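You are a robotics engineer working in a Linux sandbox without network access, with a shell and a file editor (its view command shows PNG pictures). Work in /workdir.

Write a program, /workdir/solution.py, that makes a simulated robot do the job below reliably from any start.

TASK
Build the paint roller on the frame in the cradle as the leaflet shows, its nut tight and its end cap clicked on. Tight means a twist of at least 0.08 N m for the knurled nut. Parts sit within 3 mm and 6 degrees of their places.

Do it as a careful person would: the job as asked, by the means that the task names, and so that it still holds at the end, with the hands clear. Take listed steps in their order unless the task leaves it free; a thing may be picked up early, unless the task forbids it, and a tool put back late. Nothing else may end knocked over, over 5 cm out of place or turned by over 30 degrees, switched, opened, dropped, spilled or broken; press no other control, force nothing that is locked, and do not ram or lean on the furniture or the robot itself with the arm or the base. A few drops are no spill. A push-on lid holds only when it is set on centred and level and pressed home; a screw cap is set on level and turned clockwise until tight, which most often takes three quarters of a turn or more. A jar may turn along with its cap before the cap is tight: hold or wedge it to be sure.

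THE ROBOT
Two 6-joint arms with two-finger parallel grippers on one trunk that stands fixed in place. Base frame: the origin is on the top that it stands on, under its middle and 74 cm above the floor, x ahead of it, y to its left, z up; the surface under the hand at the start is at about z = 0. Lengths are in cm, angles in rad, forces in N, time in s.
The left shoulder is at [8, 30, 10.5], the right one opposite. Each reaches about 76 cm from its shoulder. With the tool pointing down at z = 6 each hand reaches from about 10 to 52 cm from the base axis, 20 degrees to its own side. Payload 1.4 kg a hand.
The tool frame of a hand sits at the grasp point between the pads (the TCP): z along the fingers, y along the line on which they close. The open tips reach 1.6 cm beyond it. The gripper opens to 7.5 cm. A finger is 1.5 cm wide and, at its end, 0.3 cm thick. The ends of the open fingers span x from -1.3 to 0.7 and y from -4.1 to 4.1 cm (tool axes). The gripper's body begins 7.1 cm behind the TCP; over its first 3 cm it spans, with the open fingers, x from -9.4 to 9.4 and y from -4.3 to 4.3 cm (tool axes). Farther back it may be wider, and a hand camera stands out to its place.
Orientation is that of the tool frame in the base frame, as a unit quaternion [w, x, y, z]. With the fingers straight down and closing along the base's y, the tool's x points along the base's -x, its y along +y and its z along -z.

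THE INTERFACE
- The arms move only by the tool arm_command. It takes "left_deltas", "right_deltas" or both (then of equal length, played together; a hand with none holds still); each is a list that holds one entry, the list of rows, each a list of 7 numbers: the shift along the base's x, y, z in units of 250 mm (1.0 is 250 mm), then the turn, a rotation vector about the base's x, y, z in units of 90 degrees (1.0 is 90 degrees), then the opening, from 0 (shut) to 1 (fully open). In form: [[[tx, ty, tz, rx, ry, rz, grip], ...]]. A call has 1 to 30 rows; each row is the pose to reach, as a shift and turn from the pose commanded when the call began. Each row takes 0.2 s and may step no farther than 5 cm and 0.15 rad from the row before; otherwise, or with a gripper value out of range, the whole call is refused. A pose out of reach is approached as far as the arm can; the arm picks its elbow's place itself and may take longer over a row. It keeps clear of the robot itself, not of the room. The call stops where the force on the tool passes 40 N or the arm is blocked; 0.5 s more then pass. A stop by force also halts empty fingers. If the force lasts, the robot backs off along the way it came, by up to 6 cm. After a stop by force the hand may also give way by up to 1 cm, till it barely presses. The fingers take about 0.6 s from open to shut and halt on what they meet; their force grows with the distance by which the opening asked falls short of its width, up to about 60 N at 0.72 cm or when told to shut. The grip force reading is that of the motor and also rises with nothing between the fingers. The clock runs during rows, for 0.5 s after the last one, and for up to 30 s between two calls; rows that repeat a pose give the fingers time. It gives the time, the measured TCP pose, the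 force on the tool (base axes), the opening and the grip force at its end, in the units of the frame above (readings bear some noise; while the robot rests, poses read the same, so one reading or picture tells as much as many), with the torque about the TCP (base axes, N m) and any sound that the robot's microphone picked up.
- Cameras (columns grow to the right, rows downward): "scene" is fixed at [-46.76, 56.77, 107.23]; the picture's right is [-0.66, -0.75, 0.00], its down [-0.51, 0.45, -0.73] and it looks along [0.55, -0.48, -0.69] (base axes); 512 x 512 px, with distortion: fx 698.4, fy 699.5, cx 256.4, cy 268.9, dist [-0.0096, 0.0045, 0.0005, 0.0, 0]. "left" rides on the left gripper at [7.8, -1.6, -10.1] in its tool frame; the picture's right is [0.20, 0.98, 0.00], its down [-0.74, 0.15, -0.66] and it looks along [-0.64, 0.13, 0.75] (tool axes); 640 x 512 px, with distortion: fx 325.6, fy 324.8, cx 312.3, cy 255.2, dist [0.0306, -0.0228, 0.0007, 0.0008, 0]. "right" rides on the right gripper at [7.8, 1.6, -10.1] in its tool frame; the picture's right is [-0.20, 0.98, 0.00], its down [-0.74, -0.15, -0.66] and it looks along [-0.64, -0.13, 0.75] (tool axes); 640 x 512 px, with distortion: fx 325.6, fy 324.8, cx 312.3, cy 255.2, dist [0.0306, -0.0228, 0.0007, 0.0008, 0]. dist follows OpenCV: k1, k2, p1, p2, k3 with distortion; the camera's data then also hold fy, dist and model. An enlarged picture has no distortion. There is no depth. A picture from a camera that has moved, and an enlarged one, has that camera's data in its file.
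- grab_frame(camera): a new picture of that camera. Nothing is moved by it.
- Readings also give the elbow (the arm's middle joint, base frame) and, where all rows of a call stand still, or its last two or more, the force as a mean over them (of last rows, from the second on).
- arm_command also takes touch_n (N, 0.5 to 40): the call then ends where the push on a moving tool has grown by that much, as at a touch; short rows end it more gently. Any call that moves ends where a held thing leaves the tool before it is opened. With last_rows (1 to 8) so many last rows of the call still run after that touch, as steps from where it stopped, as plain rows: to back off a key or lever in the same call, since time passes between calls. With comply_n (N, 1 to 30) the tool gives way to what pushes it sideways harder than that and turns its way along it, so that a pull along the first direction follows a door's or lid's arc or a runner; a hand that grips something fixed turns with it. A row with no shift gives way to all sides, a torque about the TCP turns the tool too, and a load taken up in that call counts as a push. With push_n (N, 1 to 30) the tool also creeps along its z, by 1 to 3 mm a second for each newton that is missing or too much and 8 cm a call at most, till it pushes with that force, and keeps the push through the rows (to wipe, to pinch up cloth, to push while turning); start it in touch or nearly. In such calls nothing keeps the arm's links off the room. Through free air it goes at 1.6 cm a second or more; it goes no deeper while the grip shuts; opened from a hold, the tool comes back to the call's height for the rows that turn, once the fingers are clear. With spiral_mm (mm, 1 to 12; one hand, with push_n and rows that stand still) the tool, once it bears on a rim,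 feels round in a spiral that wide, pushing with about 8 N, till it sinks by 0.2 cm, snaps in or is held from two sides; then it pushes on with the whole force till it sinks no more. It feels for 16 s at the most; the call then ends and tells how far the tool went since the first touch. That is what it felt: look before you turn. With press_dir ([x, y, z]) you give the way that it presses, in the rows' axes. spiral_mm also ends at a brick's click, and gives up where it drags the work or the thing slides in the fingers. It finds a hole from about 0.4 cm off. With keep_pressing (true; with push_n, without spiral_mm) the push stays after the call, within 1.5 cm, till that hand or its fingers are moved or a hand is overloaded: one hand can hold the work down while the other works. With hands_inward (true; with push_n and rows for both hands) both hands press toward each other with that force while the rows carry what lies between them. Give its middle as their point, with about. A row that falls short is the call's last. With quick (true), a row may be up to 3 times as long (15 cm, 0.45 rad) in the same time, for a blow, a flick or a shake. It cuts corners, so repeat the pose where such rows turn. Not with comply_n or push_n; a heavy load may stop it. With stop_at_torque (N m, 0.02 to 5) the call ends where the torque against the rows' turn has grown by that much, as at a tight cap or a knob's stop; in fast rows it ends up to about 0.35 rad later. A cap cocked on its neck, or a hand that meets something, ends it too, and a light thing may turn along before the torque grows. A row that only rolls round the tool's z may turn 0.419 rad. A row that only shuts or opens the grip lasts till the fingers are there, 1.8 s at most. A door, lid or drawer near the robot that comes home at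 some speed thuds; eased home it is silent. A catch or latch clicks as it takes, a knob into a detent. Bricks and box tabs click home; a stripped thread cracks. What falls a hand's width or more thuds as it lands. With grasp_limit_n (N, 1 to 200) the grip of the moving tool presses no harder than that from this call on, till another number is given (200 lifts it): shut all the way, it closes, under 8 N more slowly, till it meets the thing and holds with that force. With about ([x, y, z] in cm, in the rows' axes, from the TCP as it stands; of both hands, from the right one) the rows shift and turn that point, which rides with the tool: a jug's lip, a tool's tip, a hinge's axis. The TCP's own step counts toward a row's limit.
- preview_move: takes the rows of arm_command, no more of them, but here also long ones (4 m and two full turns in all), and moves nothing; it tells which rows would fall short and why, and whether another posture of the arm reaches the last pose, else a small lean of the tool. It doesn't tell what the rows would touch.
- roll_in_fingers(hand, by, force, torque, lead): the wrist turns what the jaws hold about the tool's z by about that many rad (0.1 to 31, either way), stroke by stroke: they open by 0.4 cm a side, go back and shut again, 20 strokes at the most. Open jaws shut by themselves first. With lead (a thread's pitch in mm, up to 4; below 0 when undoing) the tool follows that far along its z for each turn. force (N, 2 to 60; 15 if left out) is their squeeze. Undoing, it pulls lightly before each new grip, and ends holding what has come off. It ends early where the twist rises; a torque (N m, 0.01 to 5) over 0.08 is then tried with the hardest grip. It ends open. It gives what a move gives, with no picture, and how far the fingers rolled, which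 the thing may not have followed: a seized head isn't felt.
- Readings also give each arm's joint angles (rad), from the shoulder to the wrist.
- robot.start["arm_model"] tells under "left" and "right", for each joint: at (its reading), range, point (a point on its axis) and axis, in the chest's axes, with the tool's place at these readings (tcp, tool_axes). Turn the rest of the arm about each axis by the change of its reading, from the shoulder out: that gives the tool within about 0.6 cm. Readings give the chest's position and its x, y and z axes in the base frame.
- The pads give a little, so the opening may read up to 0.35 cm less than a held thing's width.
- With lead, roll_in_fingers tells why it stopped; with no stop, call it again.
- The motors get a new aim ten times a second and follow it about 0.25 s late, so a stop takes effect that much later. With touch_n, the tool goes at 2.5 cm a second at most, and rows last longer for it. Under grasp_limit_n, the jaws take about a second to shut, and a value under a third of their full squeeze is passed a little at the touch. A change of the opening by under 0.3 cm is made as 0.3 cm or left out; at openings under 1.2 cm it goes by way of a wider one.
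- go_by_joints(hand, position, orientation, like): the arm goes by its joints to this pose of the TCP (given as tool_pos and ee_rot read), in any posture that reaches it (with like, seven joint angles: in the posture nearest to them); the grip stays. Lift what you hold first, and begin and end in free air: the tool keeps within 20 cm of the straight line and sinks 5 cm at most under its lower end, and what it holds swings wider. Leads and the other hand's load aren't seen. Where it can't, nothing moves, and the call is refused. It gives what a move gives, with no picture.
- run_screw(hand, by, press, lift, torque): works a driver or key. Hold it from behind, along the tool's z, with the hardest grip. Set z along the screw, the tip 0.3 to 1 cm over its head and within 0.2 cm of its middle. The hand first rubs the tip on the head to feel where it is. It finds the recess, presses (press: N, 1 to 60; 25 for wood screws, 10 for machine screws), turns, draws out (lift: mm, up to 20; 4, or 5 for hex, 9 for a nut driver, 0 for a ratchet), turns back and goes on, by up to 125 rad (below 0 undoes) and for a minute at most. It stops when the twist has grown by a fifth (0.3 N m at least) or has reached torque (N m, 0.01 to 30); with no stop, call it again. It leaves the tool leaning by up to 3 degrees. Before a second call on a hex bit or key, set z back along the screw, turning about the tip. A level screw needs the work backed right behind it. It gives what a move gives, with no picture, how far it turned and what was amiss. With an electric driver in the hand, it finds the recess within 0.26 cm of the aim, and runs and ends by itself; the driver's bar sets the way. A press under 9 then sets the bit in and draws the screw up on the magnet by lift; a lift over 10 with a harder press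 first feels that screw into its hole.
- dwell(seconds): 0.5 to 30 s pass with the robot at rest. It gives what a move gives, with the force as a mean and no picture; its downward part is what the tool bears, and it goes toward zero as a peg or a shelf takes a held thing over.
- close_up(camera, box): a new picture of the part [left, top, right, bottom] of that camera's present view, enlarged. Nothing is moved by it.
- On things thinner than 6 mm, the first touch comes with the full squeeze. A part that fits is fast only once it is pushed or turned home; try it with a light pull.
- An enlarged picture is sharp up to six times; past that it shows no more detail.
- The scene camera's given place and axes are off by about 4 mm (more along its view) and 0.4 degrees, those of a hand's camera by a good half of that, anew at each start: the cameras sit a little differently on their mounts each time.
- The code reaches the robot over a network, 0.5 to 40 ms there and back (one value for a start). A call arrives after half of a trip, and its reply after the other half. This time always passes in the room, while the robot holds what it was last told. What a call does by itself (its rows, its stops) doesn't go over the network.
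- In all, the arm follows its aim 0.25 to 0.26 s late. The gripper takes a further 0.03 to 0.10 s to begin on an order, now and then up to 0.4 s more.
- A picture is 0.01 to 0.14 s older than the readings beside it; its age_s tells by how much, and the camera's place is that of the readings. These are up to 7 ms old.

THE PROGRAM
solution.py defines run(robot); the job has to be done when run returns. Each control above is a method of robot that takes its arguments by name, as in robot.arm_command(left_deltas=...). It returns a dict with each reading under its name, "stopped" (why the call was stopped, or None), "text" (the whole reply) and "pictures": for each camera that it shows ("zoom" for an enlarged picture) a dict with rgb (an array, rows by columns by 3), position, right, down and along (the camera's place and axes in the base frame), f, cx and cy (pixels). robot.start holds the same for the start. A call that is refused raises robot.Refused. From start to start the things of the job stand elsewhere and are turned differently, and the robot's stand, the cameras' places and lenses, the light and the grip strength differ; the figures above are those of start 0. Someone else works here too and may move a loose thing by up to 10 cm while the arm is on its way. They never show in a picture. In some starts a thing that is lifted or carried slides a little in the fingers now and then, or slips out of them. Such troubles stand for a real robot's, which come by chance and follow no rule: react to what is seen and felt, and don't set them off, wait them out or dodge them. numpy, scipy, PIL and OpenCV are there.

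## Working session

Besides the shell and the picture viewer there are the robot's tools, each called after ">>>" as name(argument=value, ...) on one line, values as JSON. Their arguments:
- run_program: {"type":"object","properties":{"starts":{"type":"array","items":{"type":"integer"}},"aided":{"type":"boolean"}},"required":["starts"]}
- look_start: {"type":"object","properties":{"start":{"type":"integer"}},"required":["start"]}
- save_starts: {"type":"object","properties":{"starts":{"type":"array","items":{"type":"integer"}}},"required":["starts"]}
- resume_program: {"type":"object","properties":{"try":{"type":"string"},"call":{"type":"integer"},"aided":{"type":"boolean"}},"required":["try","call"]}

Start 0 reads:
t: 0.0
left_tool_pos: [39.92, 29.64, 13.01]
left_ee_rot: [0.004, -0.003, 1.0, -0.004]
left_ft_force: [-0.5, -0.3, -1.3]
left_moment: [-0.02, 0.01, 0.02]
left_width: 7.49
left_grasp_force: 0.0
left_joint angles: [0.005, 0.433, 0.0, 1.274, 1.428, 1.562, 0.01]
left_elbow: [19.11, 29.9, 34.51]
right_tool_pos: [39.95, -29.65, 13.06]
right_ee_rot: [0.003, 0.003, 1.0, 0.004]
right_ft_force: [-0.4, 0.2, 0.4]
right_moment: [-0.04, 0.01, 0.0]
right_width: 7.49
right_grasp_force: 0.0
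right_joint angles: [0.005, 0.433, 0.0, 1.272, 1.429, 1.562, 0.01]
right_elbow: [19.08, -29.9, 34.49]
chest position: [-0.0, -0.01, 10.5]
chest axes: [[1.0, 0.0, 0.0], [0.0, 1.0, 0.0], [0.0, 0.0, 1.0]]
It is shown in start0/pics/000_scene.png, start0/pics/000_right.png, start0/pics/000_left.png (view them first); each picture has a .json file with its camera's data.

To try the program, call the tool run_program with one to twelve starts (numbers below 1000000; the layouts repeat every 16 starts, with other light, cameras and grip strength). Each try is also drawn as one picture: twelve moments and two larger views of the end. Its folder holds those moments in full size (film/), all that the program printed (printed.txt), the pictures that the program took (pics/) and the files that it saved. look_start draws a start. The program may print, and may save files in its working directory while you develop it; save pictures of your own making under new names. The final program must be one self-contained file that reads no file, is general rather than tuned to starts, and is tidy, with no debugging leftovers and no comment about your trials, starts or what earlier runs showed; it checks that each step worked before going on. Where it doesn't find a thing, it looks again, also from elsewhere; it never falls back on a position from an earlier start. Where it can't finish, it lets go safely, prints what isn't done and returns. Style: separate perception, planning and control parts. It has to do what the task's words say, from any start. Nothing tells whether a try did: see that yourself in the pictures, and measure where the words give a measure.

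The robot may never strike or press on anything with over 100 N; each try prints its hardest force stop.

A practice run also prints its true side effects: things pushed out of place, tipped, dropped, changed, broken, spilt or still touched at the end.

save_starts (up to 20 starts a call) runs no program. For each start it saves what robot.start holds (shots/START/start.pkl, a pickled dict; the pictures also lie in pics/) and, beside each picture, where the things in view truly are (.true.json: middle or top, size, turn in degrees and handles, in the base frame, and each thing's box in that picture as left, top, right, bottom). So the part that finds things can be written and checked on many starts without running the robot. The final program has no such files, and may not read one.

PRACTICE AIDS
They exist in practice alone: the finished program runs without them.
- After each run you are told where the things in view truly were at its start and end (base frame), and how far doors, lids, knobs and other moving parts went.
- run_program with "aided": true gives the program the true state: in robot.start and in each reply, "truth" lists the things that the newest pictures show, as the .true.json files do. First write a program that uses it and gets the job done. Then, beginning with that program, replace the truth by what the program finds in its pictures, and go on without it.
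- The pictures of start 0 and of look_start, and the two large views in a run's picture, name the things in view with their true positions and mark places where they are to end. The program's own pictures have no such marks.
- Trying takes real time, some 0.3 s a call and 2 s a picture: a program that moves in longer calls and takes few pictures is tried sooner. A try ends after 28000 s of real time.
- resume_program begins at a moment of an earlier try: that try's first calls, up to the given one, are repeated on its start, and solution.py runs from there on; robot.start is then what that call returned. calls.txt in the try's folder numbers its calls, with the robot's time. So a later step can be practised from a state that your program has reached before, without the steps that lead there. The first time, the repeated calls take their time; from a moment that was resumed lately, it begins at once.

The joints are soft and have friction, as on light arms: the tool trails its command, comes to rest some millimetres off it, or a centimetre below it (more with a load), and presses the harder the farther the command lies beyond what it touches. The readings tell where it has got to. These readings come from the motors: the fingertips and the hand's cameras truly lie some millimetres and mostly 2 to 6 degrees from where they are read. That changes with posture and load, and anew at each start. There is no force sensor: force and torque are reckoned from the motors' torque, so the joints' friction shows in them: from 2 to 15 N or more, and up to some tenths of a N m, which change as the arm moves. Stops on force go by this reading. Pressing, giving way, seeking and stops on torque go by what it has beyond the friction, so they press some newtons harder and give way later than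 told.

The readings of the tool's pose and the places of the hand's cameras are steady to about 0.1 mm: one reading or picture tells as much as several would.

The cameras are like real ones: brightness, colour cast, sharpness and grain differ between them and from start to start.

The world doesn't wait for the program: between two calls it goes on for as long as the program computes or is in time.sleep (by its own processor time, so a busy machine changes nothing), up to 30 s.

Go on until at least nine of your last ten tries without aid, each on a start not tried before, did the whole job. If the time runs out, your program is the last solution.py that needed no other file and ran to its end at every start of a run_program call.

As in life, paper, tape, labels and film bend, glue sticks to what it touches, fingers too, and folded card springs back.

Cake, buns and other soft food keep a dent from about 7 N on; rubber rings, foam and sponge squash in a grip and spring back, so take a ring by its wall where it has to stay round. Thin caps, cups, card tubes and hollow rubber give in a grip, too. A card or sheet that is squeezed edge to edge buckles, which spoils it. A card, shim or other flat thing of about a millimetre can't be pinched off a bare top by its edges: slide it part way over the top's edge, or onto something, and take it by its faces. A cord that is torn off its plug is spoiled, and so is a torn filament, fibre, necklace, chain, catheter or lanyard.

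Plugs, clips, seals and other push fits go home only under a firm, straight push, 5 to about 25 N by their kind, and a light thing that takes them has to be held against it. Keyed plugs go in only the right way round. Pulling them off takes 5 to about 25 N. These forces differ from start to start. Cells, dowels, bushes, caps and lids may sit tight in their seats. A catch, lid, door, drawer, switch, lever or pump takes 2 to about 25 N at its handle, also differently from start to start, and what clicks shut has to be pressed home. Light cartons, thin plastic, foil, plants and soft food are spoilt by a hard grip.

```bash
cd /workdir; ls -laR . | head -50; cat start0/pics/*.json; nproc; free -g; python3 -V
```

```text
.:
total 16
drwxr-xr-x  4 agent agent 4096 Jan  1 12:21 .
drwxr-xr-x 22 root  root  4096 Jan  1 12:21 ..
drwxr-xr-x  2 agent agent 4096 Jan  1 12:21 pics
drwxr-xr-x  3 agent agent 4096 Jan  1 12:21 start0

./pics:
total 8
drwxr-xr-x 2 agent agent 4096 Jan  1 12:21 .
drwxr-xr-x 4 agent agent 4096 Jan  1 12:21 ..

./start0:
total 12
drwxr-xr-x 3 agent agent 4096 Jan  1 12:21 .
drwxr-xr-x 4 agent agent 4096 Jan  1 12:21 ..
drwxr-xr-x 2 agent agent 4096 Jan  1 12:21 pics

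./start0/pics:
total 1084
drwxr-xr-x 2 agent agent   4096 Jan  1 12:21 .
drwxr-xr-x 3 agent agent   4096 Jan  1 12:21 ..
-rw-r--r-- 1 agent agent    274 Jan  1  1970 000_left.json
-rw-r--r-- 1 agent agent 323844 Jan  1  1970 000_left.png
-rw-r--r-- 1 agent agent    274 Jan  1  1970 000_right.json
-rw-r--r-- 1 agent agent 389278 Jan  1  1970 000_right.png
-rw-r--r-- 1 agent agent    271 Jan  1  1970 000_scene.json
-rw-r--r-- 1 agent agent 366510 Jan  1  1970 000_scene.png
{"position": [32.02, 28.13, 22.92], "right": [-0.2085, 0.9779, -0.0105], "down": [0.7337, 0.1635, 0.6596], "along": [0.6467, 0.1298, -0.7516], "f": 325.6, "cx": 312.3, "cy": 255.2, "fy": 324.8, "dist": [0.0306, -0.0228, 0.0007, 0.0008, 0], "model": "radial", "age_s": 0.041}{"position": [32.17, -28.01, 23.03], "right": [0.2093, 0.9778, 0.009], "down": [0.7329, -0.1629, 0.6604], "along": [0.6473, -0.1316, -0.7508], "f": 325.6, "cx": 312.3, "cy": 255.2, "fy": 324.8, "dist": [0.0306, -0.0228, 0.0007, 0.0008, 0], "model": "radial", "age_s": 0.019}{"position": [-46.76, 56.77, 107.23], "right": [-0.6613, -0.7502, 0.0], "down": [-0.5139, 0.453, -0.7285], "along": [0.5465, -0.4817, -0.685], "f": 698.4, "cx": 256.4, "cy": 268.9, "fy": 699.5, "dist": [-0.0096, 0.0045, 0.0005, 0.0, 0], "model": "radial", "age_s": 0.034}2
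               total        used        free      shared  buff/cache   available
Mem:               3           0           3           0           0           3
Swap:              0           0           0
Python 3.13.15
```

View /workdir/start0/pics/000_scene.png

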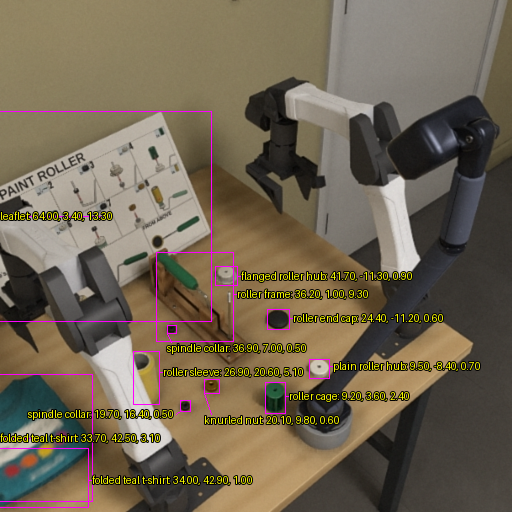

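View /workdir/start0/pics/000_right.png

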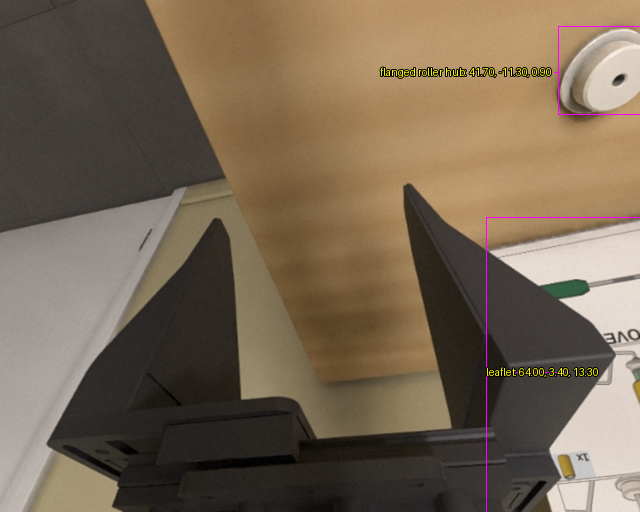

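View /workdir/start0/pics/000_left.png

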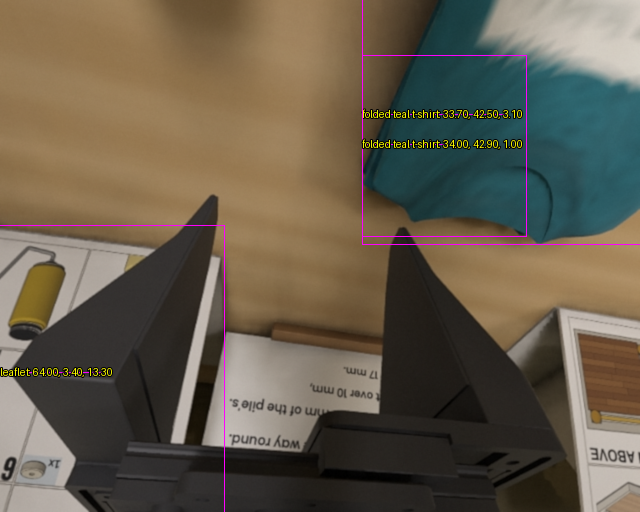

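>>> save_starts(starts=[0,1,2,3,4,5,6,7,8,9,10,11,12,13,14,15])

```text
shots/0: start.pkl, pics/000_scene.true.json, pics/000_right.true.json, pics/000_left.true.json
shots/1: start.pkl, pics/000_scene.true.json, pics/000_right.true.json, pics/000_left.true.json
shots/2: start.pkl, pics/000_scene.true.json, pics/000_right.true.json, pics/000_left.true.json
shots/3: start.pkl, pics/000_scene.true.json, pics/000_right.true.json, pics/000_left.true.json
shots/4: start.pkl, pics/000_scene.true.json, pics/000_right.true.json, pics/000_left.true.json
shots/5: start.pkl, pics/000_scene.true.json, pics/000_right.true.json, pics/000_left.true.json
shots/6: start.pkl, pics/000_scene.true.json, pics/000_right.true.json, pics/000_left.true.json
shots/7: start.pkl, pics/000_scene.true.json, pics/000_right.true.json, pics/000_left.true.json
shots/8: start.pkl, pics/000_scene.true.json, pics/000_right.true.json, pics/000_left.true.json
shots/9: start.pkl, pics/000_scene.true.json, pics/000_right.true.json, pics/000_left.true.json
shots/10: start.pkl, pics/000_scene.true.json, pics/000_right.true.json, pics/000_left.true.json
shots/11: start.pkl, pics/000_scene.true.json, pics/000_right.true.json, pics/000_left.true.json
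shots/12: start.pkl, pics/000_scene.true.json, pics/000_right.true.json, pics/000_left.true.json
shots/13: start.pkl, pics/000_scene.true.json, pics/000_right.true.json, pics/000_left.true.json
shots/14: start.pkl, pics/000_scene.true.json, pics/000_right.true.json, pics/000_left.true.json
shots/15: start.pkl, pics/000_scene.true.json, pics/000_right.true.json, pics/000_left.true.json
```

```bash
cd /workdir; ls -la shots/0 shots/0/pics; cat shots/0/pics/000_scene.true.json; python3 -c "
import pickle
d=pickle.load(open('shots/0/start.pkl','rb'))
for k,v in d.items():
    if k=='pictures':
        for c,p in v.items():
            print(c,{a:(b if a!='rgb' else b.shape) for a,b in p.items()})
    else: print(k,repr(v))
"; pip list 2>/dev/null
```

```text
shots/0:
total 2708
drwxr-xr-x  3 agent agent    4096 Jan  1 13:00 .
drwxr-xr-x 18 agent agent    4096 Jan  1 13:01 ..
drwxr-xr-x  2 agent agent    4096 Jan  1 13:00 pics
-rw-r--r--  1 agent agent 2757457 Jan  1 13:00 start.pkl

shots/0/pics:
total 1128
drwxr-xr-x 2 agent agent   4096 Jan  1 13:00 .
drwxr-xr-x 3 agent agent   4096 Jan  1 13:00 ..
-rw-r--r-- 1 agent agent    274 Jan  1  1970 000_left.json
-rw-r--r-- 1 agent agent 340153 Jan  1  1970 000_left.png
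-rw-r--r-- 1 agent agent   1715 Jan  1  1970 000_left.true.json
-rw-r--r-- 1 agent agent    274 Jan  1  1970 000_right.json
-rw-r--r-- 1 agent agent 410269 Jan  1  1970 000_right.png
-rw-r--r-- 1 agent agent   1686 Jan  1  1970 000_right.true.json
-rw-r--r-- 1 agent agent    271 Jan  1  1970 000_scene.json
-rw-r--r-- 1 agent agent 361849 Jan  1  1970 000_scene.png
-rw-r--r-- 1 agent agent   1975 Jan  1  1970 000_scene.true.json
{"time_s": 0.0, "things": [{"name": "spindle collar", "centre": [19.7, 16.4, 0.5], "size": [1.8, 1.8, 0.9], "yaw": 11.0, "tilt": 0, "foot_top_z": [0.0, 0.9], "box": [180, 400, 190, 411]}, {"name": "spindle collar", "centre": [36.9, 7.0, 0.5], "size": [1.8, 1.8, 0.9], "yaw": 168.0, "tilt": 0, "foot_top_z": [0.0, 0.9], "box": [167, 325, 176, 333]}, {"name": "flanged roller hub", "centre": [41.7, -11.3, 0.9], "size": [4.8, 4.8, 1.8], "yaw": -9.0, "tilt": 0, "foot_top_z": [0.0, 1.8], "box": [215, 266, 237, 285]}, {"name": "roller cage", "centre": [9.2, 3.6, 2.4], "size": [3.6, 3.6, 4.8], "yaw": -167.0, "tilt": 0, "foot_top_z": [0.0, 4.8], "box": [265, 382, 285, 413]}, {"name": "plain roller hub", "centre": [9.5, -8.4, 0.7], "size": [3.7, 3.7, 1.4], "yaw": 111.0, "tilt": 0, "foot_top_z": [0.0, 1.4], "box": [309, 359, 329, 378]}, {"name": "roller sleeve", "centre": [26.9, 20.6, 5.1], "size": [5.6, 5.6, 10.2], "yaw": -8.0, "tilt": 0, "foot_top_z": [0.0, 10.2], "box": [133, 351, 159, 404]}, {"name": "knurled nut", "centre": [20.1, 9.8, 0.6], "size": [2.5, 2.5, 1.1], "yaw": -65.0, "tilt": 0, "foot_top_z": [0.0, 1.1], "box": [204, 379, 219, 393]}, {"name": "roller end cap", "centre": [24.4, -11.2, 0.6], "size": [4.6, 4.6, 1.2], "yaw": -60.0, "tilt": 0, "foot_top_z": [0.0, 1.2], "box": [267, 309, 289, 329]}, {"name": "folded teal t-shirt", "centre": [33.7, 42.5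, 3.1], "size": [18.9, 22.9, 2.1], "yaw": -89.0, "tilt": 0, "foot_top_z": [1.8, 4.3], "box": [-13, 374, 92, 501]}, {"name": "folded teal t-shirt", "centre": [34.0, 42.9, 1.0], "size": [18.9, 22.9, 2.1], "yaw": -91.0, "tilt": 0, "foot_top_z": [-0.2, 2.2], "box": [-13, 448, 88, 507]}, {"name": "roller frame", "centre": [36.2, 1.0, 9.3], "size": [23.6, 2.6, 14.2], "yaw": 0.0, "tilt": 0, "foot_top_z": [2.1, 16.4], "box": [156, 252, 233, 341]}, {"name": "leaflet", "centre": [64.0, 3.4, 13.3], "size": [42.0, 19.3, 26.5], "yaw": -87.0, "tilt": 0, "foot_top_z": [0.0, 26.5], "box": [-11, 111, 211, 321]}]}stopped None
text 't: 0.0\nleft_tool_pos: [39.92, 29.64, 13.01]\nleft_ee_rot: [0.004, -0.003, 1.0, -0.004]\nleft_ft_force: [-0.5, -0.3, -1.3]\nleft_moment: [-0.02, 0.01, 0.02]\nleft_width: 7.49\nleft_grasp_force: 0.0\nleft_joint angles: [0.005, 0.433, 0.0, 1.274, 1.428, 1.562, 0.01]\nleft_elbow: [19.11, 29.9, 34.51]\nright_tool_pos: [39.95, -29.65, 13.06]\nright_ee_rot: [0.003, 0.003, 1.0, 0.004]\nright_ft_force: [-0.4, 0.2, 0.4]\nright_moment: [-0.04, 0.01, 0.0]\nright_width: 7.49\nright_grasp_force: 0.0\nright_joint angles: [0.005, 0.433, 0.0, 1.272, 1.429, 1.562, 0.01]\nright_elbow: [19.08, -29.9, 34.49]\nchest position: [-0.0, -0.01, 10.5]\nchest axes: [[1.0, 0.0, 0.0], [0.0, 1.0, 0.0], [0.0, 0.0, 1.0]]'
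t 0.0
left_tool_pos [39.92, 29.64, 13.01]
left_ee_rot [0.004, -0.003, 1.0, -0.004]
left_ft_force [-0.5, -0.3, -1.3]
left_moment [-0.02, 0.01, 0.02]
left_width 7.49
left_grasp_force 0.0
left_joint angles [0.005, 0.433, 0.0, 1.274, 1.428, 1.562, 0.01]
left_elbow [19.11, 29.9, 34.51]
right_tool_pos [39.95, -29.65, 13.06]
right_ee_rot [0.003, 0.003, 1.0, 0.004]
right_ft_force [-0.4, 0.2, 0.4]
right_moment [-0.04, 0.01, 0.0]
right_width 7.49
right_grasp_force 0.0
right_joint angles [0.005, 0.433, 0.0, 1.272, 1.429, 1.562, 0.01]
right_elbow [19.08, -29.9, 34.49]
chest position [-0.0, -0.01, 10.5]
chest axes [[1.0, 0.0, 0.0], [0.0, 1.0, 0.0], [0.0, 0.0, 1.0]]
scene {'position': array([-46.76,  56.77, 107.23]), 'right': array([-0.6613, -0.7502,  0.    ]), 'down': array([-0.5139,  0.453 , -0.7285]), 'along': array([ 0.5465, -0.4817, -0.685 ]), 'f': 698.4, 'cx': 256.4, 'cy': 268.9, 'fy': 699.5, 'dist': array([-0.0096,  0.0045,  0.0005,  0.    ,  0.    ]), 'model': 'radial', 'age_s': 0.034, 'rgb': (512, 512, 3)}
right {'position': array([ 32.17, -28.01,  23.03]), 'right': array([0.2093, 0.9778, 0.009 ]), 'down': array([ 0.7329, -0.1629,  0.6604]), 'along': array([ 0.6473, -0.1316, -0.7508]), 'f': 325.6, 'cx': 312.3, 'cy': 255.2, 'fy': 324.8, 'dist': array([ 0.0306, -0.0228,  0.0007,  0.0008,  0.    ]), 'model': 'radial', 'age_s': 0.019, 'rgb': (512, 640, 3)}
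left {'position': array([32.02, 28.13, 22.92]), 'right': array([-0.2085,  0.9779, -0.0105]), 'down': array([0.7337, 0.1635, 0.6596]), 'along': array([ 0.6467,  0.1298, -0.7516]), 'f': 325.6, 'cx': 312.3, 'cy': 255.2, 'fy': 324.8, 'dist': array([ 0.0306, -0.0228,  0.0007,  0.0008,  0.    ]), 'model': 'radial', 'age_s': 0.041, 'rgb': (512, 640, 3)}
arm_model {'left': {'at': [0.00436, 0.43319, 0.0, 1.27444, 1.42768, 1.56155, 0.01082], 'range': [[-2.58309, 3.01942], [-1.53589, 2.05949], [0.0, 0.0], [0.03491, 3.05433], [-1.53589, 1.53589], [0.03491, 3.10669], [-2.05949, 2.05949]], 'point': [[6.0, 30.0, -4.09], [8.0, 29.99, 0.0], [8.0, 29.99, 0.0], [19.08, 29.94, 23.97], [44.17, 29.83, 26.57], [48.17, 29.81, 19.2], [44.24, 29.8, 15.64]], 'axis': [[0.0, 0.0, -1.0], [0.0044, 1.0, 0.0], [0.0, 0.0, 0.0], [0.0044, 1.0, 0.0], [0.0044, 1.0, 0.0], [1.0, -0.0044, 0.0063], [-0.0063, 0.0092, 0.9999]], 'slides': [False, False, False, False, False, False, False], 'tcp': [39.92, 29.65, 2.51], 'tool_axes': [[-1.0, -0.0064, -0.0062], [-0.0063, 0.9999, -0.0093], [0.0063, -0.0092, -0.9999]]}, 'right': {'at': [0.00454, 0.43337, 0.0, 1.27182, 1.42908, 1.56277, 0.01047], 'range': [[-2.58309, 3.01942], [-1.53589, 2.05949], [0.0, 0.0], [0.03491, 3.05433], [-1.53589, 1.53589], [0.03491, 3.10669], [-2.05949, 2.05949]], 'point': [[6.0, -30.0, -4.09], [8.0, -29.99, 0.0], [8.0, -29.99, 0.0], [19.09, -29.94, 23.96], [44.17, -29.83, 26.62], [48.17, -29.81, 19.25], [44.25, -29.8, 15.69]], 'axis': [[0.0, 0.0, 1.0], [-0.0045, 1.0, 0.0], [0.0, 0.0, 0.0], [-0.0045, 1.0, 0.0], [-0.0045, 1.0, 0.0], [-1.0, -0.0045, -0.0073], [0.0072, 0.0081, -0.9999]], 'slides': [False, False, False, False, False, False, False], 'tcp': [39.95, -29.67, 2.56], 'tool_axes': [[-1.0, 0.006, -0.0072], [0.0059, 1.0, 0.0081], [0.0072, 0.0081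, -0.9999]]}}
```

```bash
cd /workdir; python3 -c "
import numpy as np, cv2, scipy; print(np.__version__, cv2.__version__, scipy.__version__)
from PIL import Image
for k in range(4):
    im=Image.new('RGB',(1536,1536))
    for i in range(4):
        a=Image.open(f'shots/{k*4+i}/pics/000_scene.png').resize((768,768),Image.LANCZOS)
        im.paste(a,((i%2)*768,(i//2)*768))
    im.save(f'/tmp/m{k}.png')
import json
for s in range(16):
    print(s)
    d=json.load(open(f'shots/{s}/pics/000_scene.true.json'))
    for t in d['things']: print('   ',t['name'],t['centre'],t['size'],t['yaw'],t['tilt'],t['foot_top_z'])
"; python3 -c "import numba" ; python3 -c "import torch"; python3 -c "import sklearn"; python3 -c "import matplotlib"; which gcc g++ cc
```

```text
2.3.5 4.12.0 1.16.1
0
    spindle collar [19.7, 16.4, 0.5] [1.8, 1.8, 0.9] 11.0 0 [0.0, 0.9]
    spindle collar [36.9, 7.0, 0.5] [1.8, 1.8, 0.9] 168.0 0 [0.0, 0.9]
    flanged roller hub [41.7, -11.3, 0.9] [4.8, 4.8, 1.8] -9.0 0 [0.0, 1.8]
    roller cage [9.2, 3.6, 2.4] [3.6, 3.6, 4.8] -167.0 0 [0.0, 4.8]
    plain roller hub [9.5, -8.4, 0.7] [3.7, 3.7, 1.4] 111.0 0 [0.0, 1.4]
    roller sleeve [26.9, 20.6, 5.1] [5.6, 5.6, 10.2] -8.0 0 [0.0, 10.2]
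    knurled nut [20.1, 9.8, 0.6] [2.5, 2.5, 1.1] -65.0 0 [0.0, 1.1]
    roller end cap [24.4, -11.2, 0.6] [4.6, 4.6, 1.2] -60.0 0 [0.0, 1.2]
    folded teal t-shirt [33.7, 42.5, 3.1] [18.9, 22.9, 2.1] -89.0 0 [1.8, 4.3]
    folded teal t-shirt [34.0, 42.9, 1.0] [18.9, 22.9, 2.1] -91.0 0 [-0.2, 2.2]
    roller frame [36.2, 1.0, 9.3] [23.6, 2.6, 14.2] 0.0 0 [2.1, 16.4]
    leaflet [64.0, 3.4, 13.3] [42.0, 19.3, 26.5] -87.0 0 [0.0, 26.5]
1
    spindle collar [8.2, -4.4, 0.5] [1.8, 1.8, 0.9] -146.0 0 [0.0, 0.9]
    spindle collar [39.2, 12.6, 0.5] [1.8, 1.8, 0.9] -161.0 0 [0.0, 0.9]
    flanged roller hub [29.8, 25.8, 0.9] [4.8, 4.8, 1.8] -176.0 0 [0.0, 1.8]
    roller cage [24.9, 9.2, 2.4] [3.6, 3.6, 4.8] -161.0 0 [0.0, 4.8]
    plain roller hub [31.9, 10.6, 0.7] [3.7, 3.7, 1.4] 46.0 0 [0.0, 1.4]
    roller sleeve [16.4, 23.2, 5.1] [5.6, 5.6, 10.2] 66.0 0 [0.0, 10.2]
    knurled nut [35.9, -13.7, 0.6] [2.5, 2.5, 1.1] -34.0 0 [0.0, 1.1]
    roller end cap [10.4, 5.0, 0.6] [4.6, 4.6, 1.2] 34.0 0 [0.0, 1.2]
    folded teal t-shirt [33.7, 42.5, 3.1] [18.9, 22.9, 2.1] -89.0 0 [1.8, 4.3]
    folded teal t-shirt [34.0, 42.9, 1.0] [18.9, 22.9, 2.1] -91.0 0 [-0.2, 2.2]
    roller frame [36.2, 1.0, 9.3] [23.6, 2.6, 14.2] 0.0 0 [2.1, 16.4]
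    leaflet [65.1, -1.1, 13.3] [42.0, 19.3, 26.5] -92.0 0 [0.0, 26.5]
2
    spindle collar [19.5, -6.2, 0.5] [1.8, 1.8, 0.9] -13.0 0 [0.0, 0.9]
    spindle collar [15.6, 21.5, 0.5] [1.8, 1.8, 0.9] -89.0 0 [0.0, 0.9]
    flanged roller hub [37.1, -12.5, 0.9] [4.8, 4.8, 1.8] -171.0 0 [0.0, 1.8]
    roller cage [31.8, 10.2, 2.4] [3.6, 3.6, 4.8] -46.0 0 [0.0, 4.8]
    plain roller hub [28.6, -7.3, 0.7] [3.7, 3.7, 1.4] 63.0 0 [0.0, 1.4]
    roller sleeve [12.0, -5.7, 5.1] [5.6, 5.6, 10.2] -65.0 0 [0.0, 10.2]
    knurled nut [9.8, -16.7, 0.6] [2.5, 2.5, 1.1] 90.0 0 [0.0, 1.1]
    roller end cap [40.1, -25.9, 0.6] [4.6, 4.6, 1.2] 158.0 0 [0.0, 1.2]
    folded teal t-shirt [28.7, 42.5, 3.1] [18.9, 22.9, 2.1] -89.0 0 [1.8, 4.3]
    folded teal t-shirt [29.0, 42.9, 1.0] [18.9, 22.9, 2.1] -91.0 0 [-0.2, 2.2]
    leaflet [57.2, 5.7, 13.3] [42.0, 19.3, 26.5] -99.0 0 [0.0, 26.5]
    roller frame [31.2, 1.0, 9.3] [23.6, 2.6, 14.2] 0.0 0 [2.1, 16.4]
3
    spindle collar [17.2, -17.7, 0.5] [1.8, 1.8, 0.9] -145.0 0 [0.0, 0.9]
    spindle collar [35.8, -27.3, 0.5] [1.8, 1.8, 0.9] 156.0 0 [0.0, 0.9]
    flanged roller hub [34.6, 12.5, 0.9] [4.8, 4.8, 1.8] 170.0 0 [0.0, 1.8]
    roller cage [26.7, 10.8, 2.4] [3.6, 3.6, 4.8] 108.0 0 [0.0, 4.8]
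    plain roller hub [13.4, -7.9, 0.7] [3.7, 3.7, 1.4] 57.0 0 [0.0, 1.4]
    roller sleeve [14.6, 11.2, 5.1] [5.6, 5.6, 10.2] -55.0 0 [0.0, 10.2]
    knurled nut [43.1, -6.7, 0.6] [2.5, 2.5, 1.1] -145.0 0 [0.0, 1.1]
    roller end cap [33.0, -17.1, 0.6] [4.6, 4.6, 1.2] -171.0 0 [0.0, 1.2]
    folded teal t-shirt [33.7, 42.5, 3.1] [18.9, 22.9, 2.1] -89.0 0 [1.8, 4.3]
    folded teal t-shirt [34.0, 42.9, 1.0] [18.9, 22.9, 2.1] -91.0 0 [-0.2, 2.2]
    roller frame [36.2, 1.0, 9.3] [23.6, 2.6, 14.2] 0.0 0 [2.1, 16.4]
    leaflet [61.8, -4.5, 13.3] [42.0, 19.3, 26.5] -85.0 0 [0.0, 26.5]
4
    spindle collar [23.9, 19.8, 0.5] [1.8, 1.8, 0.9] -67.0 0 [0.0, 0.9]
    spindle collar [31.4, -29.5, 0.5] [1.8, 1.8, 0.9] 174.0 0 [0.0, 0.9]
    flanged roller hub [21.5, 8.5, 0.9] [4.8, 4.8, 1.8] -33.0 0 [0.0, 1.8]
    roller cage [44.7, 14.8, 2.4] [3.6, 3.6, 4.8] 128.0 0 [0.0, 4.8]
    plain roller hub [14.6, 2.0, 0.7] [3.7, 3.7, 1.4] 83.0 0 [0.0, 1.4]
    roller sleeve [30.3, 10.9, 5.1] [5.6, 5.6, 10.2] 38.0 0 [0.0, 10.2]
    knurled nut [24.9, -15.8, 0.6] [2.5, 2.5, 1.1] 168.0 0 [0.0, 1.1]
    roller end cap [19.5, -28.0, 0.6] [4.6, 4.6, 1.2] -55.0 0 [0.0, 1.2]
    folded teal t-shirt [33.7, 42.5, 3.1] [18.9, 22.9, 2.1] -89.0 0 [1.8, 4.3]
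    folded teal t-shirt [34.0, 42.9, 1.0] [18.9, 22.9, 2.1] -91.0 0 [-0.2, 2.2]
    roller frame [36.2, 1.0, 9.3] [23.6, 2.6, 14.2] 0.0 0 [2.1, 16.4]
    leaflet [63.6, -11.7, 13.3] [42.0, 19.3, 26.5] -95.0 0 [0.0, 26.5]
5
    spindle collar [35.6, 21.5, 0.5] [1.8, 1.8, 0.9] 178.0 0 [0.0, 0.9]
    spindle collar [25.4, -14.9, 0.5] [1.8, 1.8, 0.9] 24.0 0 [0.0, 0.9]
    flanged roller hub [14.3, 5.1, 0.9] [4.8, 4.8, 1.8] 94.0 0 [0.0, 1.8]
    roller cage [38.0, -8.1, 2.4] [3.6, 3.6, 4.8] -126.0 0 [0.0, 4.8]
    plain roller hub [41.8, 8.6, 0.7] [3.7, 3.7, 1.4] 79.0 0 [0.0, 1.4]
    roller sleeve [23.4, 25.0, 5.1] [5.6, 5.6, 10.2] -125.0 0 [0.0, 10.2]
    knurled nut [23.1, 15.0, 0.6] [2.5, 2.5, 1.1] -136.0 0 [0.0, 1.1]
    roller end cap [41.1, -23.6, 0.6] [4.6, 4.6, 1.2] -142.0 0 [0.0, 1.2]
    folded teal t-shirt [33.7, 42.5, 3.1] [18.9, 22.9, 2.1] -89.0 0 [1.8, 4.3]
    folded teal t-shirt [34.0, 42.9, 1.0] [18.9, 22.9, 2.1] -91.0 0 [-0.2, 2.2]
    roller frame [36.2, 1.0, 9.3] [23.6, 2.6, 14.2] 0.0 0 [2.1, 16.4]
    leaflet [64.3, 2.0, 13.3] [42.0, 19.3, 26.5] -95.0 0 [0.0, 26.5]
6
    spindle collar [45.5, 18.4, 0.5] [1.8, 1.8, 0.9] 112.0 0 [0.0, 0.9]
    spindle collar [35.2, -8.8, 0.5] [1.8, 1.8, 0.9] -16.0 0 [0.0, 0.9]
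    flanged roller hub [32.1, 15.5, 0.9] [4.8, 4.8, 1.8] -28.0 0 [0.0, 1.8]
    roller cage [25.6, 26.0, 2.4] [3.6, 3.6, 4.8] 91.0 0 [0.0, 4.8]
    plain roller hub [28.1, -20.6, 0.7] [3.7, 3.7, 1.4] -114.0 0 [0.0, 1.4]
    roller sleeve [16.6, 23.8, 5.1] [5.6, 5.6, 10.2] -37.0 0 [0.0, 10.2]
    knurled nut [41.8, -8.9, 0.6] [2.5, 2.5, 1.1] -172.0 0 [0.0, 1.1]
    roller end cap [14.9, 5.2, 0.6] [4.6, 4.6, 1.2] -66.0 0 [0.0, 1.2]
    folded teal t-shirt [33.7, 42.5, 3.1] [18.9, 22.9, 2.1] -89.0 0 [1.8, 4.3]
    folded teal t-shirt [34.0, 42.9, 1.0] [18.9, 22.9, 2.1] -91.0 0 [-0.2, 2.2]
    roller frame [36.2, 1.0, 9.3] [23.6, 2.6, 14.2] 0.0 0 [2.1, 16.4]
    leaflet [64.1, -4.1, 13.3] [42.0, 19.3, 26.5] -85.0 0 [0.0, 26.5]
7
    spindle collar [38.5, -17.6, 0.5] [1.8, 1.8, 0.9] -133.0 0 [0.0, 0.9]
    spindle collar [40.1, 10.5, 0.5] [1.8, 1.8, 0.9] -13.0 0 [0.0, 0.9]
    flanged roller hub [13.8, 5.9, 0.9] [4.8, 4.8, 1.8] -9.0 0 [0.0, 1.8]
    roller cage [19.9, -11.2, 2.4] [3.6, 3.6, 4.8] -117.0 0 [0.0, 4.8]
    plain roller hub [39.6, -10.9, 0.7] [3.7, 3.7, 1.4] -58.0 0 [0.0, 1.4]
    roller sleeve [17.9, 15.9, 5.1] [5.6, 5.6, 10.2] 11.0 0 [0.0, 10.2]
    knurled nut [28.2, -11.7, 0.6] [2.5, 2.5, 1.1] -8.0 0 [0.0, 1.1]
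    roller end cap [29.1, -22.4, 0.6] [4.6, 4.6, 1.2] 113.0 0 [0.0, 1.2]
    folded teal t-shirt [33.7, 42.5, 3.1] [18.9, 22.9, 2.1] -89.0 0 [1.8, 4.3]
    folded teal t-shirt [34.0, 42.9, 1.0] [18.9, 22.9, 2.1] -91.0 0 [-0.2, 2.2]
    roller frame [36.2, 1.0, 9.3] [23.6, 2.6, 14.2] 0.0 0 [2.1, 16.4]
    leaflet [63.4, 2.4, 13.3] [42.0, 19.3, 26.5] -96.0 0 [0.0, 26.5]
8
    spindle collar [27.4, -13.8, 0.5] [1.8, 1.8, 0.9] 172.0 0 [0.0, 0.9]
    spindle collar [17.3, 2.8, 0.5] [1.8, 1.8, 0.9] -174.0 0 [0.0, 0.9]
    flanged roller hub [28.7, 13.3, 0.9] [4.8, 4.8, 1.8] -68.0 0 [0.0, 1.8]
    roller cage [20.4, -11.8, 2.4] [3.6, 3.6, 4.8] -100.0 0 [0.0, 4.8]
    plain roller hub [45.6, 10.2, 0.7] [3.7, 3.7, 1.4] -165.0 0 [0.0, 1.4]
    roller sleeve [41.5, 23.3, 5.1] [5.6, 5.6, 10.2] -80.0 0 [0.0, 10.2]
    knurled nut [13.4, -12.0, 0.6] [2.5, 2.5, 1.1] 11.0 0 [0.0, 1.1]
    roller end cap [29.2, -30.0, 0.6] [4.6, 4.6, 1.2] 99.0 0 [0.0, 1.2]
    folded teal t-shirt [33.7, 42.5, 3.1] [18.9, 22.9, 2.1] -89.0 0 [1.8, 4.3]
    folded teal t-shirt [34.0, 42.9, 1.0] [18.9, 22.9, 2.1] -91.0 0 [-0.2, 2.2]
    roller frame [36.2, 1.0, 9.3] [23.6, 2.6, 14.2] 0.0 0 [2.1, 16.4]
    leaflet [62.0, -2.4, 13.3] [42.0, 19.3, 26.5] -94.0 0 [0.0, 26.5]
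9
    spindle collar [18.4, -1.5, 0.5] [1.8, 1.8, 0.9] -121.0 0 [0.0, 0.9]
    spindle collar [39.4, -7.1, 0.5] [1.8, 1.8, 0.9] 90.0 0 [0.0, 0.9]
    flanged roller hub [36.4, 18.2, 0.9] [4.8, 4.8, 1.8] 93.0 0 [0.0, 1.8]
    roller cage [15.4, 9.5, 2.4] [3.6, 3.6, 4.8] -89.0 0 [0.0, 4.8]
    plain roller hub [24.6, 15.1, 0.7] [3.7, 3.7, 1.4] 35.0 0 [0.0, 1.4]
    roller sleeve [27.9, 25.7, 5.1] [5.6, 5.6, 10.2] 65.0 0 [0.0, 10.2]
    knurled nut [36.7, -15.9, 0.6] [2.5, 2.5, 1.1] 46.0 0 [0.0, 1.1]
    roller end cap [9.0, -5.5, 0.6] [4.6, 4.6, 1.2] -175.0 0 [0.0, 1.2]
    folded teal t-shirt [33.7, 42.5, 3.1] [18.9, 22.9, 2.1] -89.0 0 [1.8, 4.3]
    folded teal t-shirt [34.0, 42.9, 1.0] [18.9, 22.9, 2.1] -91.0 0 [-0.2, 2.2]
    roller frame [36.2, 1.0, 9.3] [23.6, 2.6, 14.2] 0.0 0 [2.1, 16.4]
    leaflet [63.8, 1.1, 13.3] [42.0, 19.3, 26.5] -89.0 0 [0.0, 26.5]
10
    spindle collar [47.6, 18.1, 0.5] [1.8, 1.8, 0.9] -155.0 0 [0.0, 0.9]
    spindle collar [36.7, -10.8, 0.5] [1.8, 1.8, 0.9] 10.0 0 [0.0, 0.9]
    flanged roller hub [32.8, 14.3, 0.9] [4.8, 4.8, 1.8] -68.0 0 [0.0, 1.8]
    roller cage [20.8, 14.2, 2.4] [3.6, 3.6, 4.8] 108.0 0 [0.0, 4.8]
    plain roller hub [25.2, -19.9, 0.7] [3.7, 3.7, 1.4] 33.0 0 [0.0, 1.4]
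    roller sleeve [11.6, 8.5, 5.1] [5.6, 5.6, 10.2] 107.0 0 [0.0, 10.2]
    knurled nut [39.2, -6.2, 0.6] [2.5, 2.5, 1.1] -10.0 0 [0.0, 1.1]
    roller end cap [13.1, -1.2, 0.6] [4.6, 4.6, 1.2] -151.0 0 [0.0, 1.2]
    folded teal t-shirt [33.7, 42.5, 3.1] [18.9, 22.9, 2.1] -89.0 0 [1.8, 4.3]
    folded teal t-shirt [34.0, 42.9, 1.0] [18.9, 22.9, 2.1] -91.0 0 [-0.2, 2.2]
    roller frame [36.2, 1.0, 9.3] [23.6, 2.6, 14.2] 0.0 0 [2.1, 16.4]
    leaflet [61.7, -0.1, 13.3] [42.0, 19.3, 26.5] -88.0 0 [0.0, 26.5]
11
    spindle collar [23.9, 17.2, 0.5] [1.8, 1.8, 0.9] 154.0 0 [0.0, 0.9]
    spindle collar [36.9, -6.1, 0.5] [1.8, 1.8, 0.9] -124.0 0 [0.0, 0.9]
    flanged roller hub [35.6, 17.4, 0.9] [4.8, 4.8, 1.8] -84.0 0 [0.0, 1.8]
    roller cage [9.7, 0.8, 2.4] [3.6, 3.6, 4.8] -134.0 0 [0.0, 4.8]
    plain roller hub [22.7, -15.8, 0.7] [3.7, 3.7, 1.4] -95.0 0 [0.0, 1.4]
    roller sleeve [45.4, 16.1, 5.1] [5.6, 5.6, 10.2] 138.0 0 [0.0, 10.2]
    knurled nut [30.7, -7.8, 0.6] [2.5, 2.5, 1.1] -108.0 0 [0.0, 1.1]
    roller end cap [43.7, -18.3, 0.6] [4.6, 4.6, 1.2] 104.0 0 [0.0, 1.2]
    folded teal t-shirt [33.7, 42.5, 3.1] [18.9, 22.9, 2.1] -89.0 0 [1.8, 4.3]
    folded teal t-shirt [34.0, 42.9, 1.0] [18.9, 22.9, 2.1] -91.0 0 [-0.2, 2.2]
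    roller frame [36.2, 1.0, 9.3] [23.6, 2.6, 14.2] 0.0 0 [2.1, 16.4]
    leaflet [63.1, 5.3, 13.3] [42.0, 19.3, 26.5] -86.0 0 [0.0, 26.5]
12
    spindle collar [30.7, 27.3, 0.5] [1.8, 1.8, 0.9] 105.0 0 [0.0, 0.9]
    spindle collar [34.4, -6.0, 0.5] [1.8, 1.8, 0.9] 151.0 0 [0.0, 0.9]
    flanged roller hub [13.5, -10.2, 0.9] [4.8, 4.8, 1.8] -135.0 0 [0.0, 1.8]
    roller cage [22.3, 15.8, 2.4] [3.6, 3.6, 4.8] -179.0 0 [0.0, 4.8]
    plain roller hub [43.8, 13.3, 0.7] [3.7, 3.7, 1.4] 18.0 0 [0.0, 1.4]
    roller sleeve [13.5, 8.5, 5.1] [5.6, 5.6, 10.2] -32.0 0 [0.0, 10.2]
    knurled nut [40.2, -8.3, 0.6] [2.5, 2.5, 1.1] 23.0 0 [0.0, 1.1]
    roller end cap [32.8, -28.8, 0.6] [4.6, 4.6, 1.2] 156.0 0 [0.0, 1.2]
    folded teal t-shirt [33.7, 42.5, 3.1] [18.9, 22.9, 2.1] -89.0 0 [1.8, 4.3]
    folded teal t-shirt [34.0, 42.9, 1.0] [18.9, 22.9, 2.1] -91.0 0 [-0.2, 2.2]
    roller frame [36.2, 1.0, 9.3] [23.6, 2.6, 14.2] 0.0 0 [2.1, 16.4]
    leaflet [60.6, -3.4, 13.3] [42.0, 19.3, 26.5] -93.0 0 [0.0, 26.5]
13
    spindle collar [46.6, 15.3, 0.5] [1.8, 1.8, 0.9] -147.0 0 [0.0, 0.9]
    spindle collar [20.1, -5.5, 0.5] [1.8, 1.8, 0.9] -41.0 0 [0.0, 0.9]
    flanged roller hub [25.4, 19.2, 0.9] [4.8, 4.8, 1.8] -96.0 0 [0.0, 1.8]
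    roller cage [14.8, 4.4, 2.4] [3.6, 3.6, 4.8] 102.0 0 [0.0, 4.8]
    roller sleeve [36.3, 15.5, 5.1] [5.6, 5.6, 10.2] -39.0 0 [0.0, 10.2]
    knurled nut [44.6, -25.5, 0.6] [2.5, 2.5, 1.1] 133.0 0 [0.0, 1.1]
    roller end cap [24.3, -23.1, 0.6] [4.6, 4.6, 1.2] 112.0 0 [0.0, 1.2]
    folded teal t-shirt [33.7, 42.5, 3.1] [18.9, 22.9, 2.1] -89.0 0 [1.8, 4.3]
    folded teal t-shirt [34.0, 42.9, 1.0] [18.9, 22.9, 2.1] -91.0 0 [-0.2, 2.2]
    roller frame [36.2, 1.0, 9.3] [23.6, 2.6, 14.2] 0.0 0 [2.1, 16.4]
    leaflet [65.5, 2.4, 13.3] [42.0, 19.3, 26.5] -89.0 0 [0.0, 26.5]
14
    spindle collar [24.3, 13.0, 0.5] [1.8, 1.8, 0.9] 87.0 0 [0.0, 0.9]
    spindle collar [26.8, -16.5, 0.5] [1.8, 1.8, 0.9] 84.0 0 [0.0, 0.9]
    flanged roller hub [28.3, 20.2, 0.9] [4.8, 4.8, 1.8] 19.0 0 [0.0, 1.8]
    roller cage [42.0, 12.4, 2.4] [3.6, 3.6, 4.8] -2.0 0 [0.0, 4.8]
    plain roller hub [27.0, -9.6, 0.7] [3.7, 3.7, 1.4] 70.0 0 [0.0, 1.4]
    roller sleeve [17.8, 20.0, 5.1] [5.6, 5.6, 10.2] -1.0 0 [0.0, 10.2]
    knurled nut [16.9, 2.5, 0.6] [2.5, 2.5, 1.1] -99.0 0 [0.0, 1.1]
    roller end cap [37.3, -16.8, 0.6] [4.6, 4.6, 1.2] -27.0 0 [0.0, 1.2]
    folded teal t-shirt [33.7, 42.5, 3.1] [18.9, 22.9, 2.1] -89.0 0 [1.8, 4.3]
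    folded teal t-shirt [34.0, 42.9, 1.0] [18.9, 22.9, 2.1] -91.0 0 [-0.2, 2.2]
    roller frame [36.2, 1.0, 9.3] [23.6, 2.6, 14.2] 0.0 0 [2.1, 16.4]
    leaflet [63.5, 3.1, 13.3] [42.0, 19.3, 26.5] -81.0 0 [0.0, 26.5]
15
    spindle collar [33.1, -17.0, 0.5] [1.8, 1.8, 0.9] 61.0 0 [0.0, 0.9]
    spindle collar [20.3, 14.0, 0.5] [1.8, 1.8, 0.9] -95.0 0 [0.0, 0.9]
    flanged roller hub [38.3, 22.5, 0.9] [4.8, 4.8, 1.8] 51.0 0 [0.0, 1.8]
    roller cage [32.7, -8.0, 2.4] [3.6, 3.6, 4.8] 141.0 0 [0.0, 4.8]
    plain roller hub [39.4, -6.8, 0.7] [3.7, 3.7, 1.4] 130.0 0 [0.0, 1.4]
    roller sleeve [40.8, 11.6, 5.1] [5.6, 5.6, 10.2] 38.0 0 [0.0, 10.2]
    knurled nut [26.8, -15.6, 0.6] [2.5, 2.5, 1.1] -161.0 0 [0.0, 1.1]
    roller end cap [8.4, -12.5, 0.6] [4.6, 4.6, 1.2] 110.0 0 [0.0, 1.2]
    folded teal t-shirt [33.7, 42.5, 3.1] [18.9, 22.9, 2.1] -89.0 0 [1.8, 4.3]
    folded teal t-shirt [34.0, 42.9, 1.0] [18.9, 22.9, 2.1] -91.0 0 [-0.2, 2.2]
    roller frame [36.2, 1.0, 9.3] [23.6, 2.6, 14.2] 0.0 0 [2.1, 16.4]
    leaflet [65.8, -0.9, 13.3] [42.0, 19.3, 26.5] -90.0 0 [0.0, 26.5]Traceback (most recent call last):
  File "<string>", line 1, in <module>
    import numba
ModuleNotFoundError: No module named 'numba'
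Traceback (most recent call last):
  File "<string>", line 1, in <module>
    import torch
ModuleNotFoundError: No module named 'torch'
Traceback (most recent call last):
  File "<string>", line 1, in <module>
    import sklearn
ModuleNotFoundError: No module named 'sklearn'
Traceback (most recent call last):
  File "<string>", line 1, in <module>
    import matplotlib
ModuleNotFoundError: No module named 'matplotlib'
which: no gcc in (/usr/local/sbin:/usr/local/bin:/usr/sbin:/usr/bin:/sbin:/bin)
which: no g++ in (/usr/local/sbin:/usr/local/bin:/usr/sbin:/usr/bin:/sbin:/bin)
which: no cc in (/usr/local/sbin:/usr/local/bin:/usr/sbin:/usr/bin:/sbin:/bin)
```

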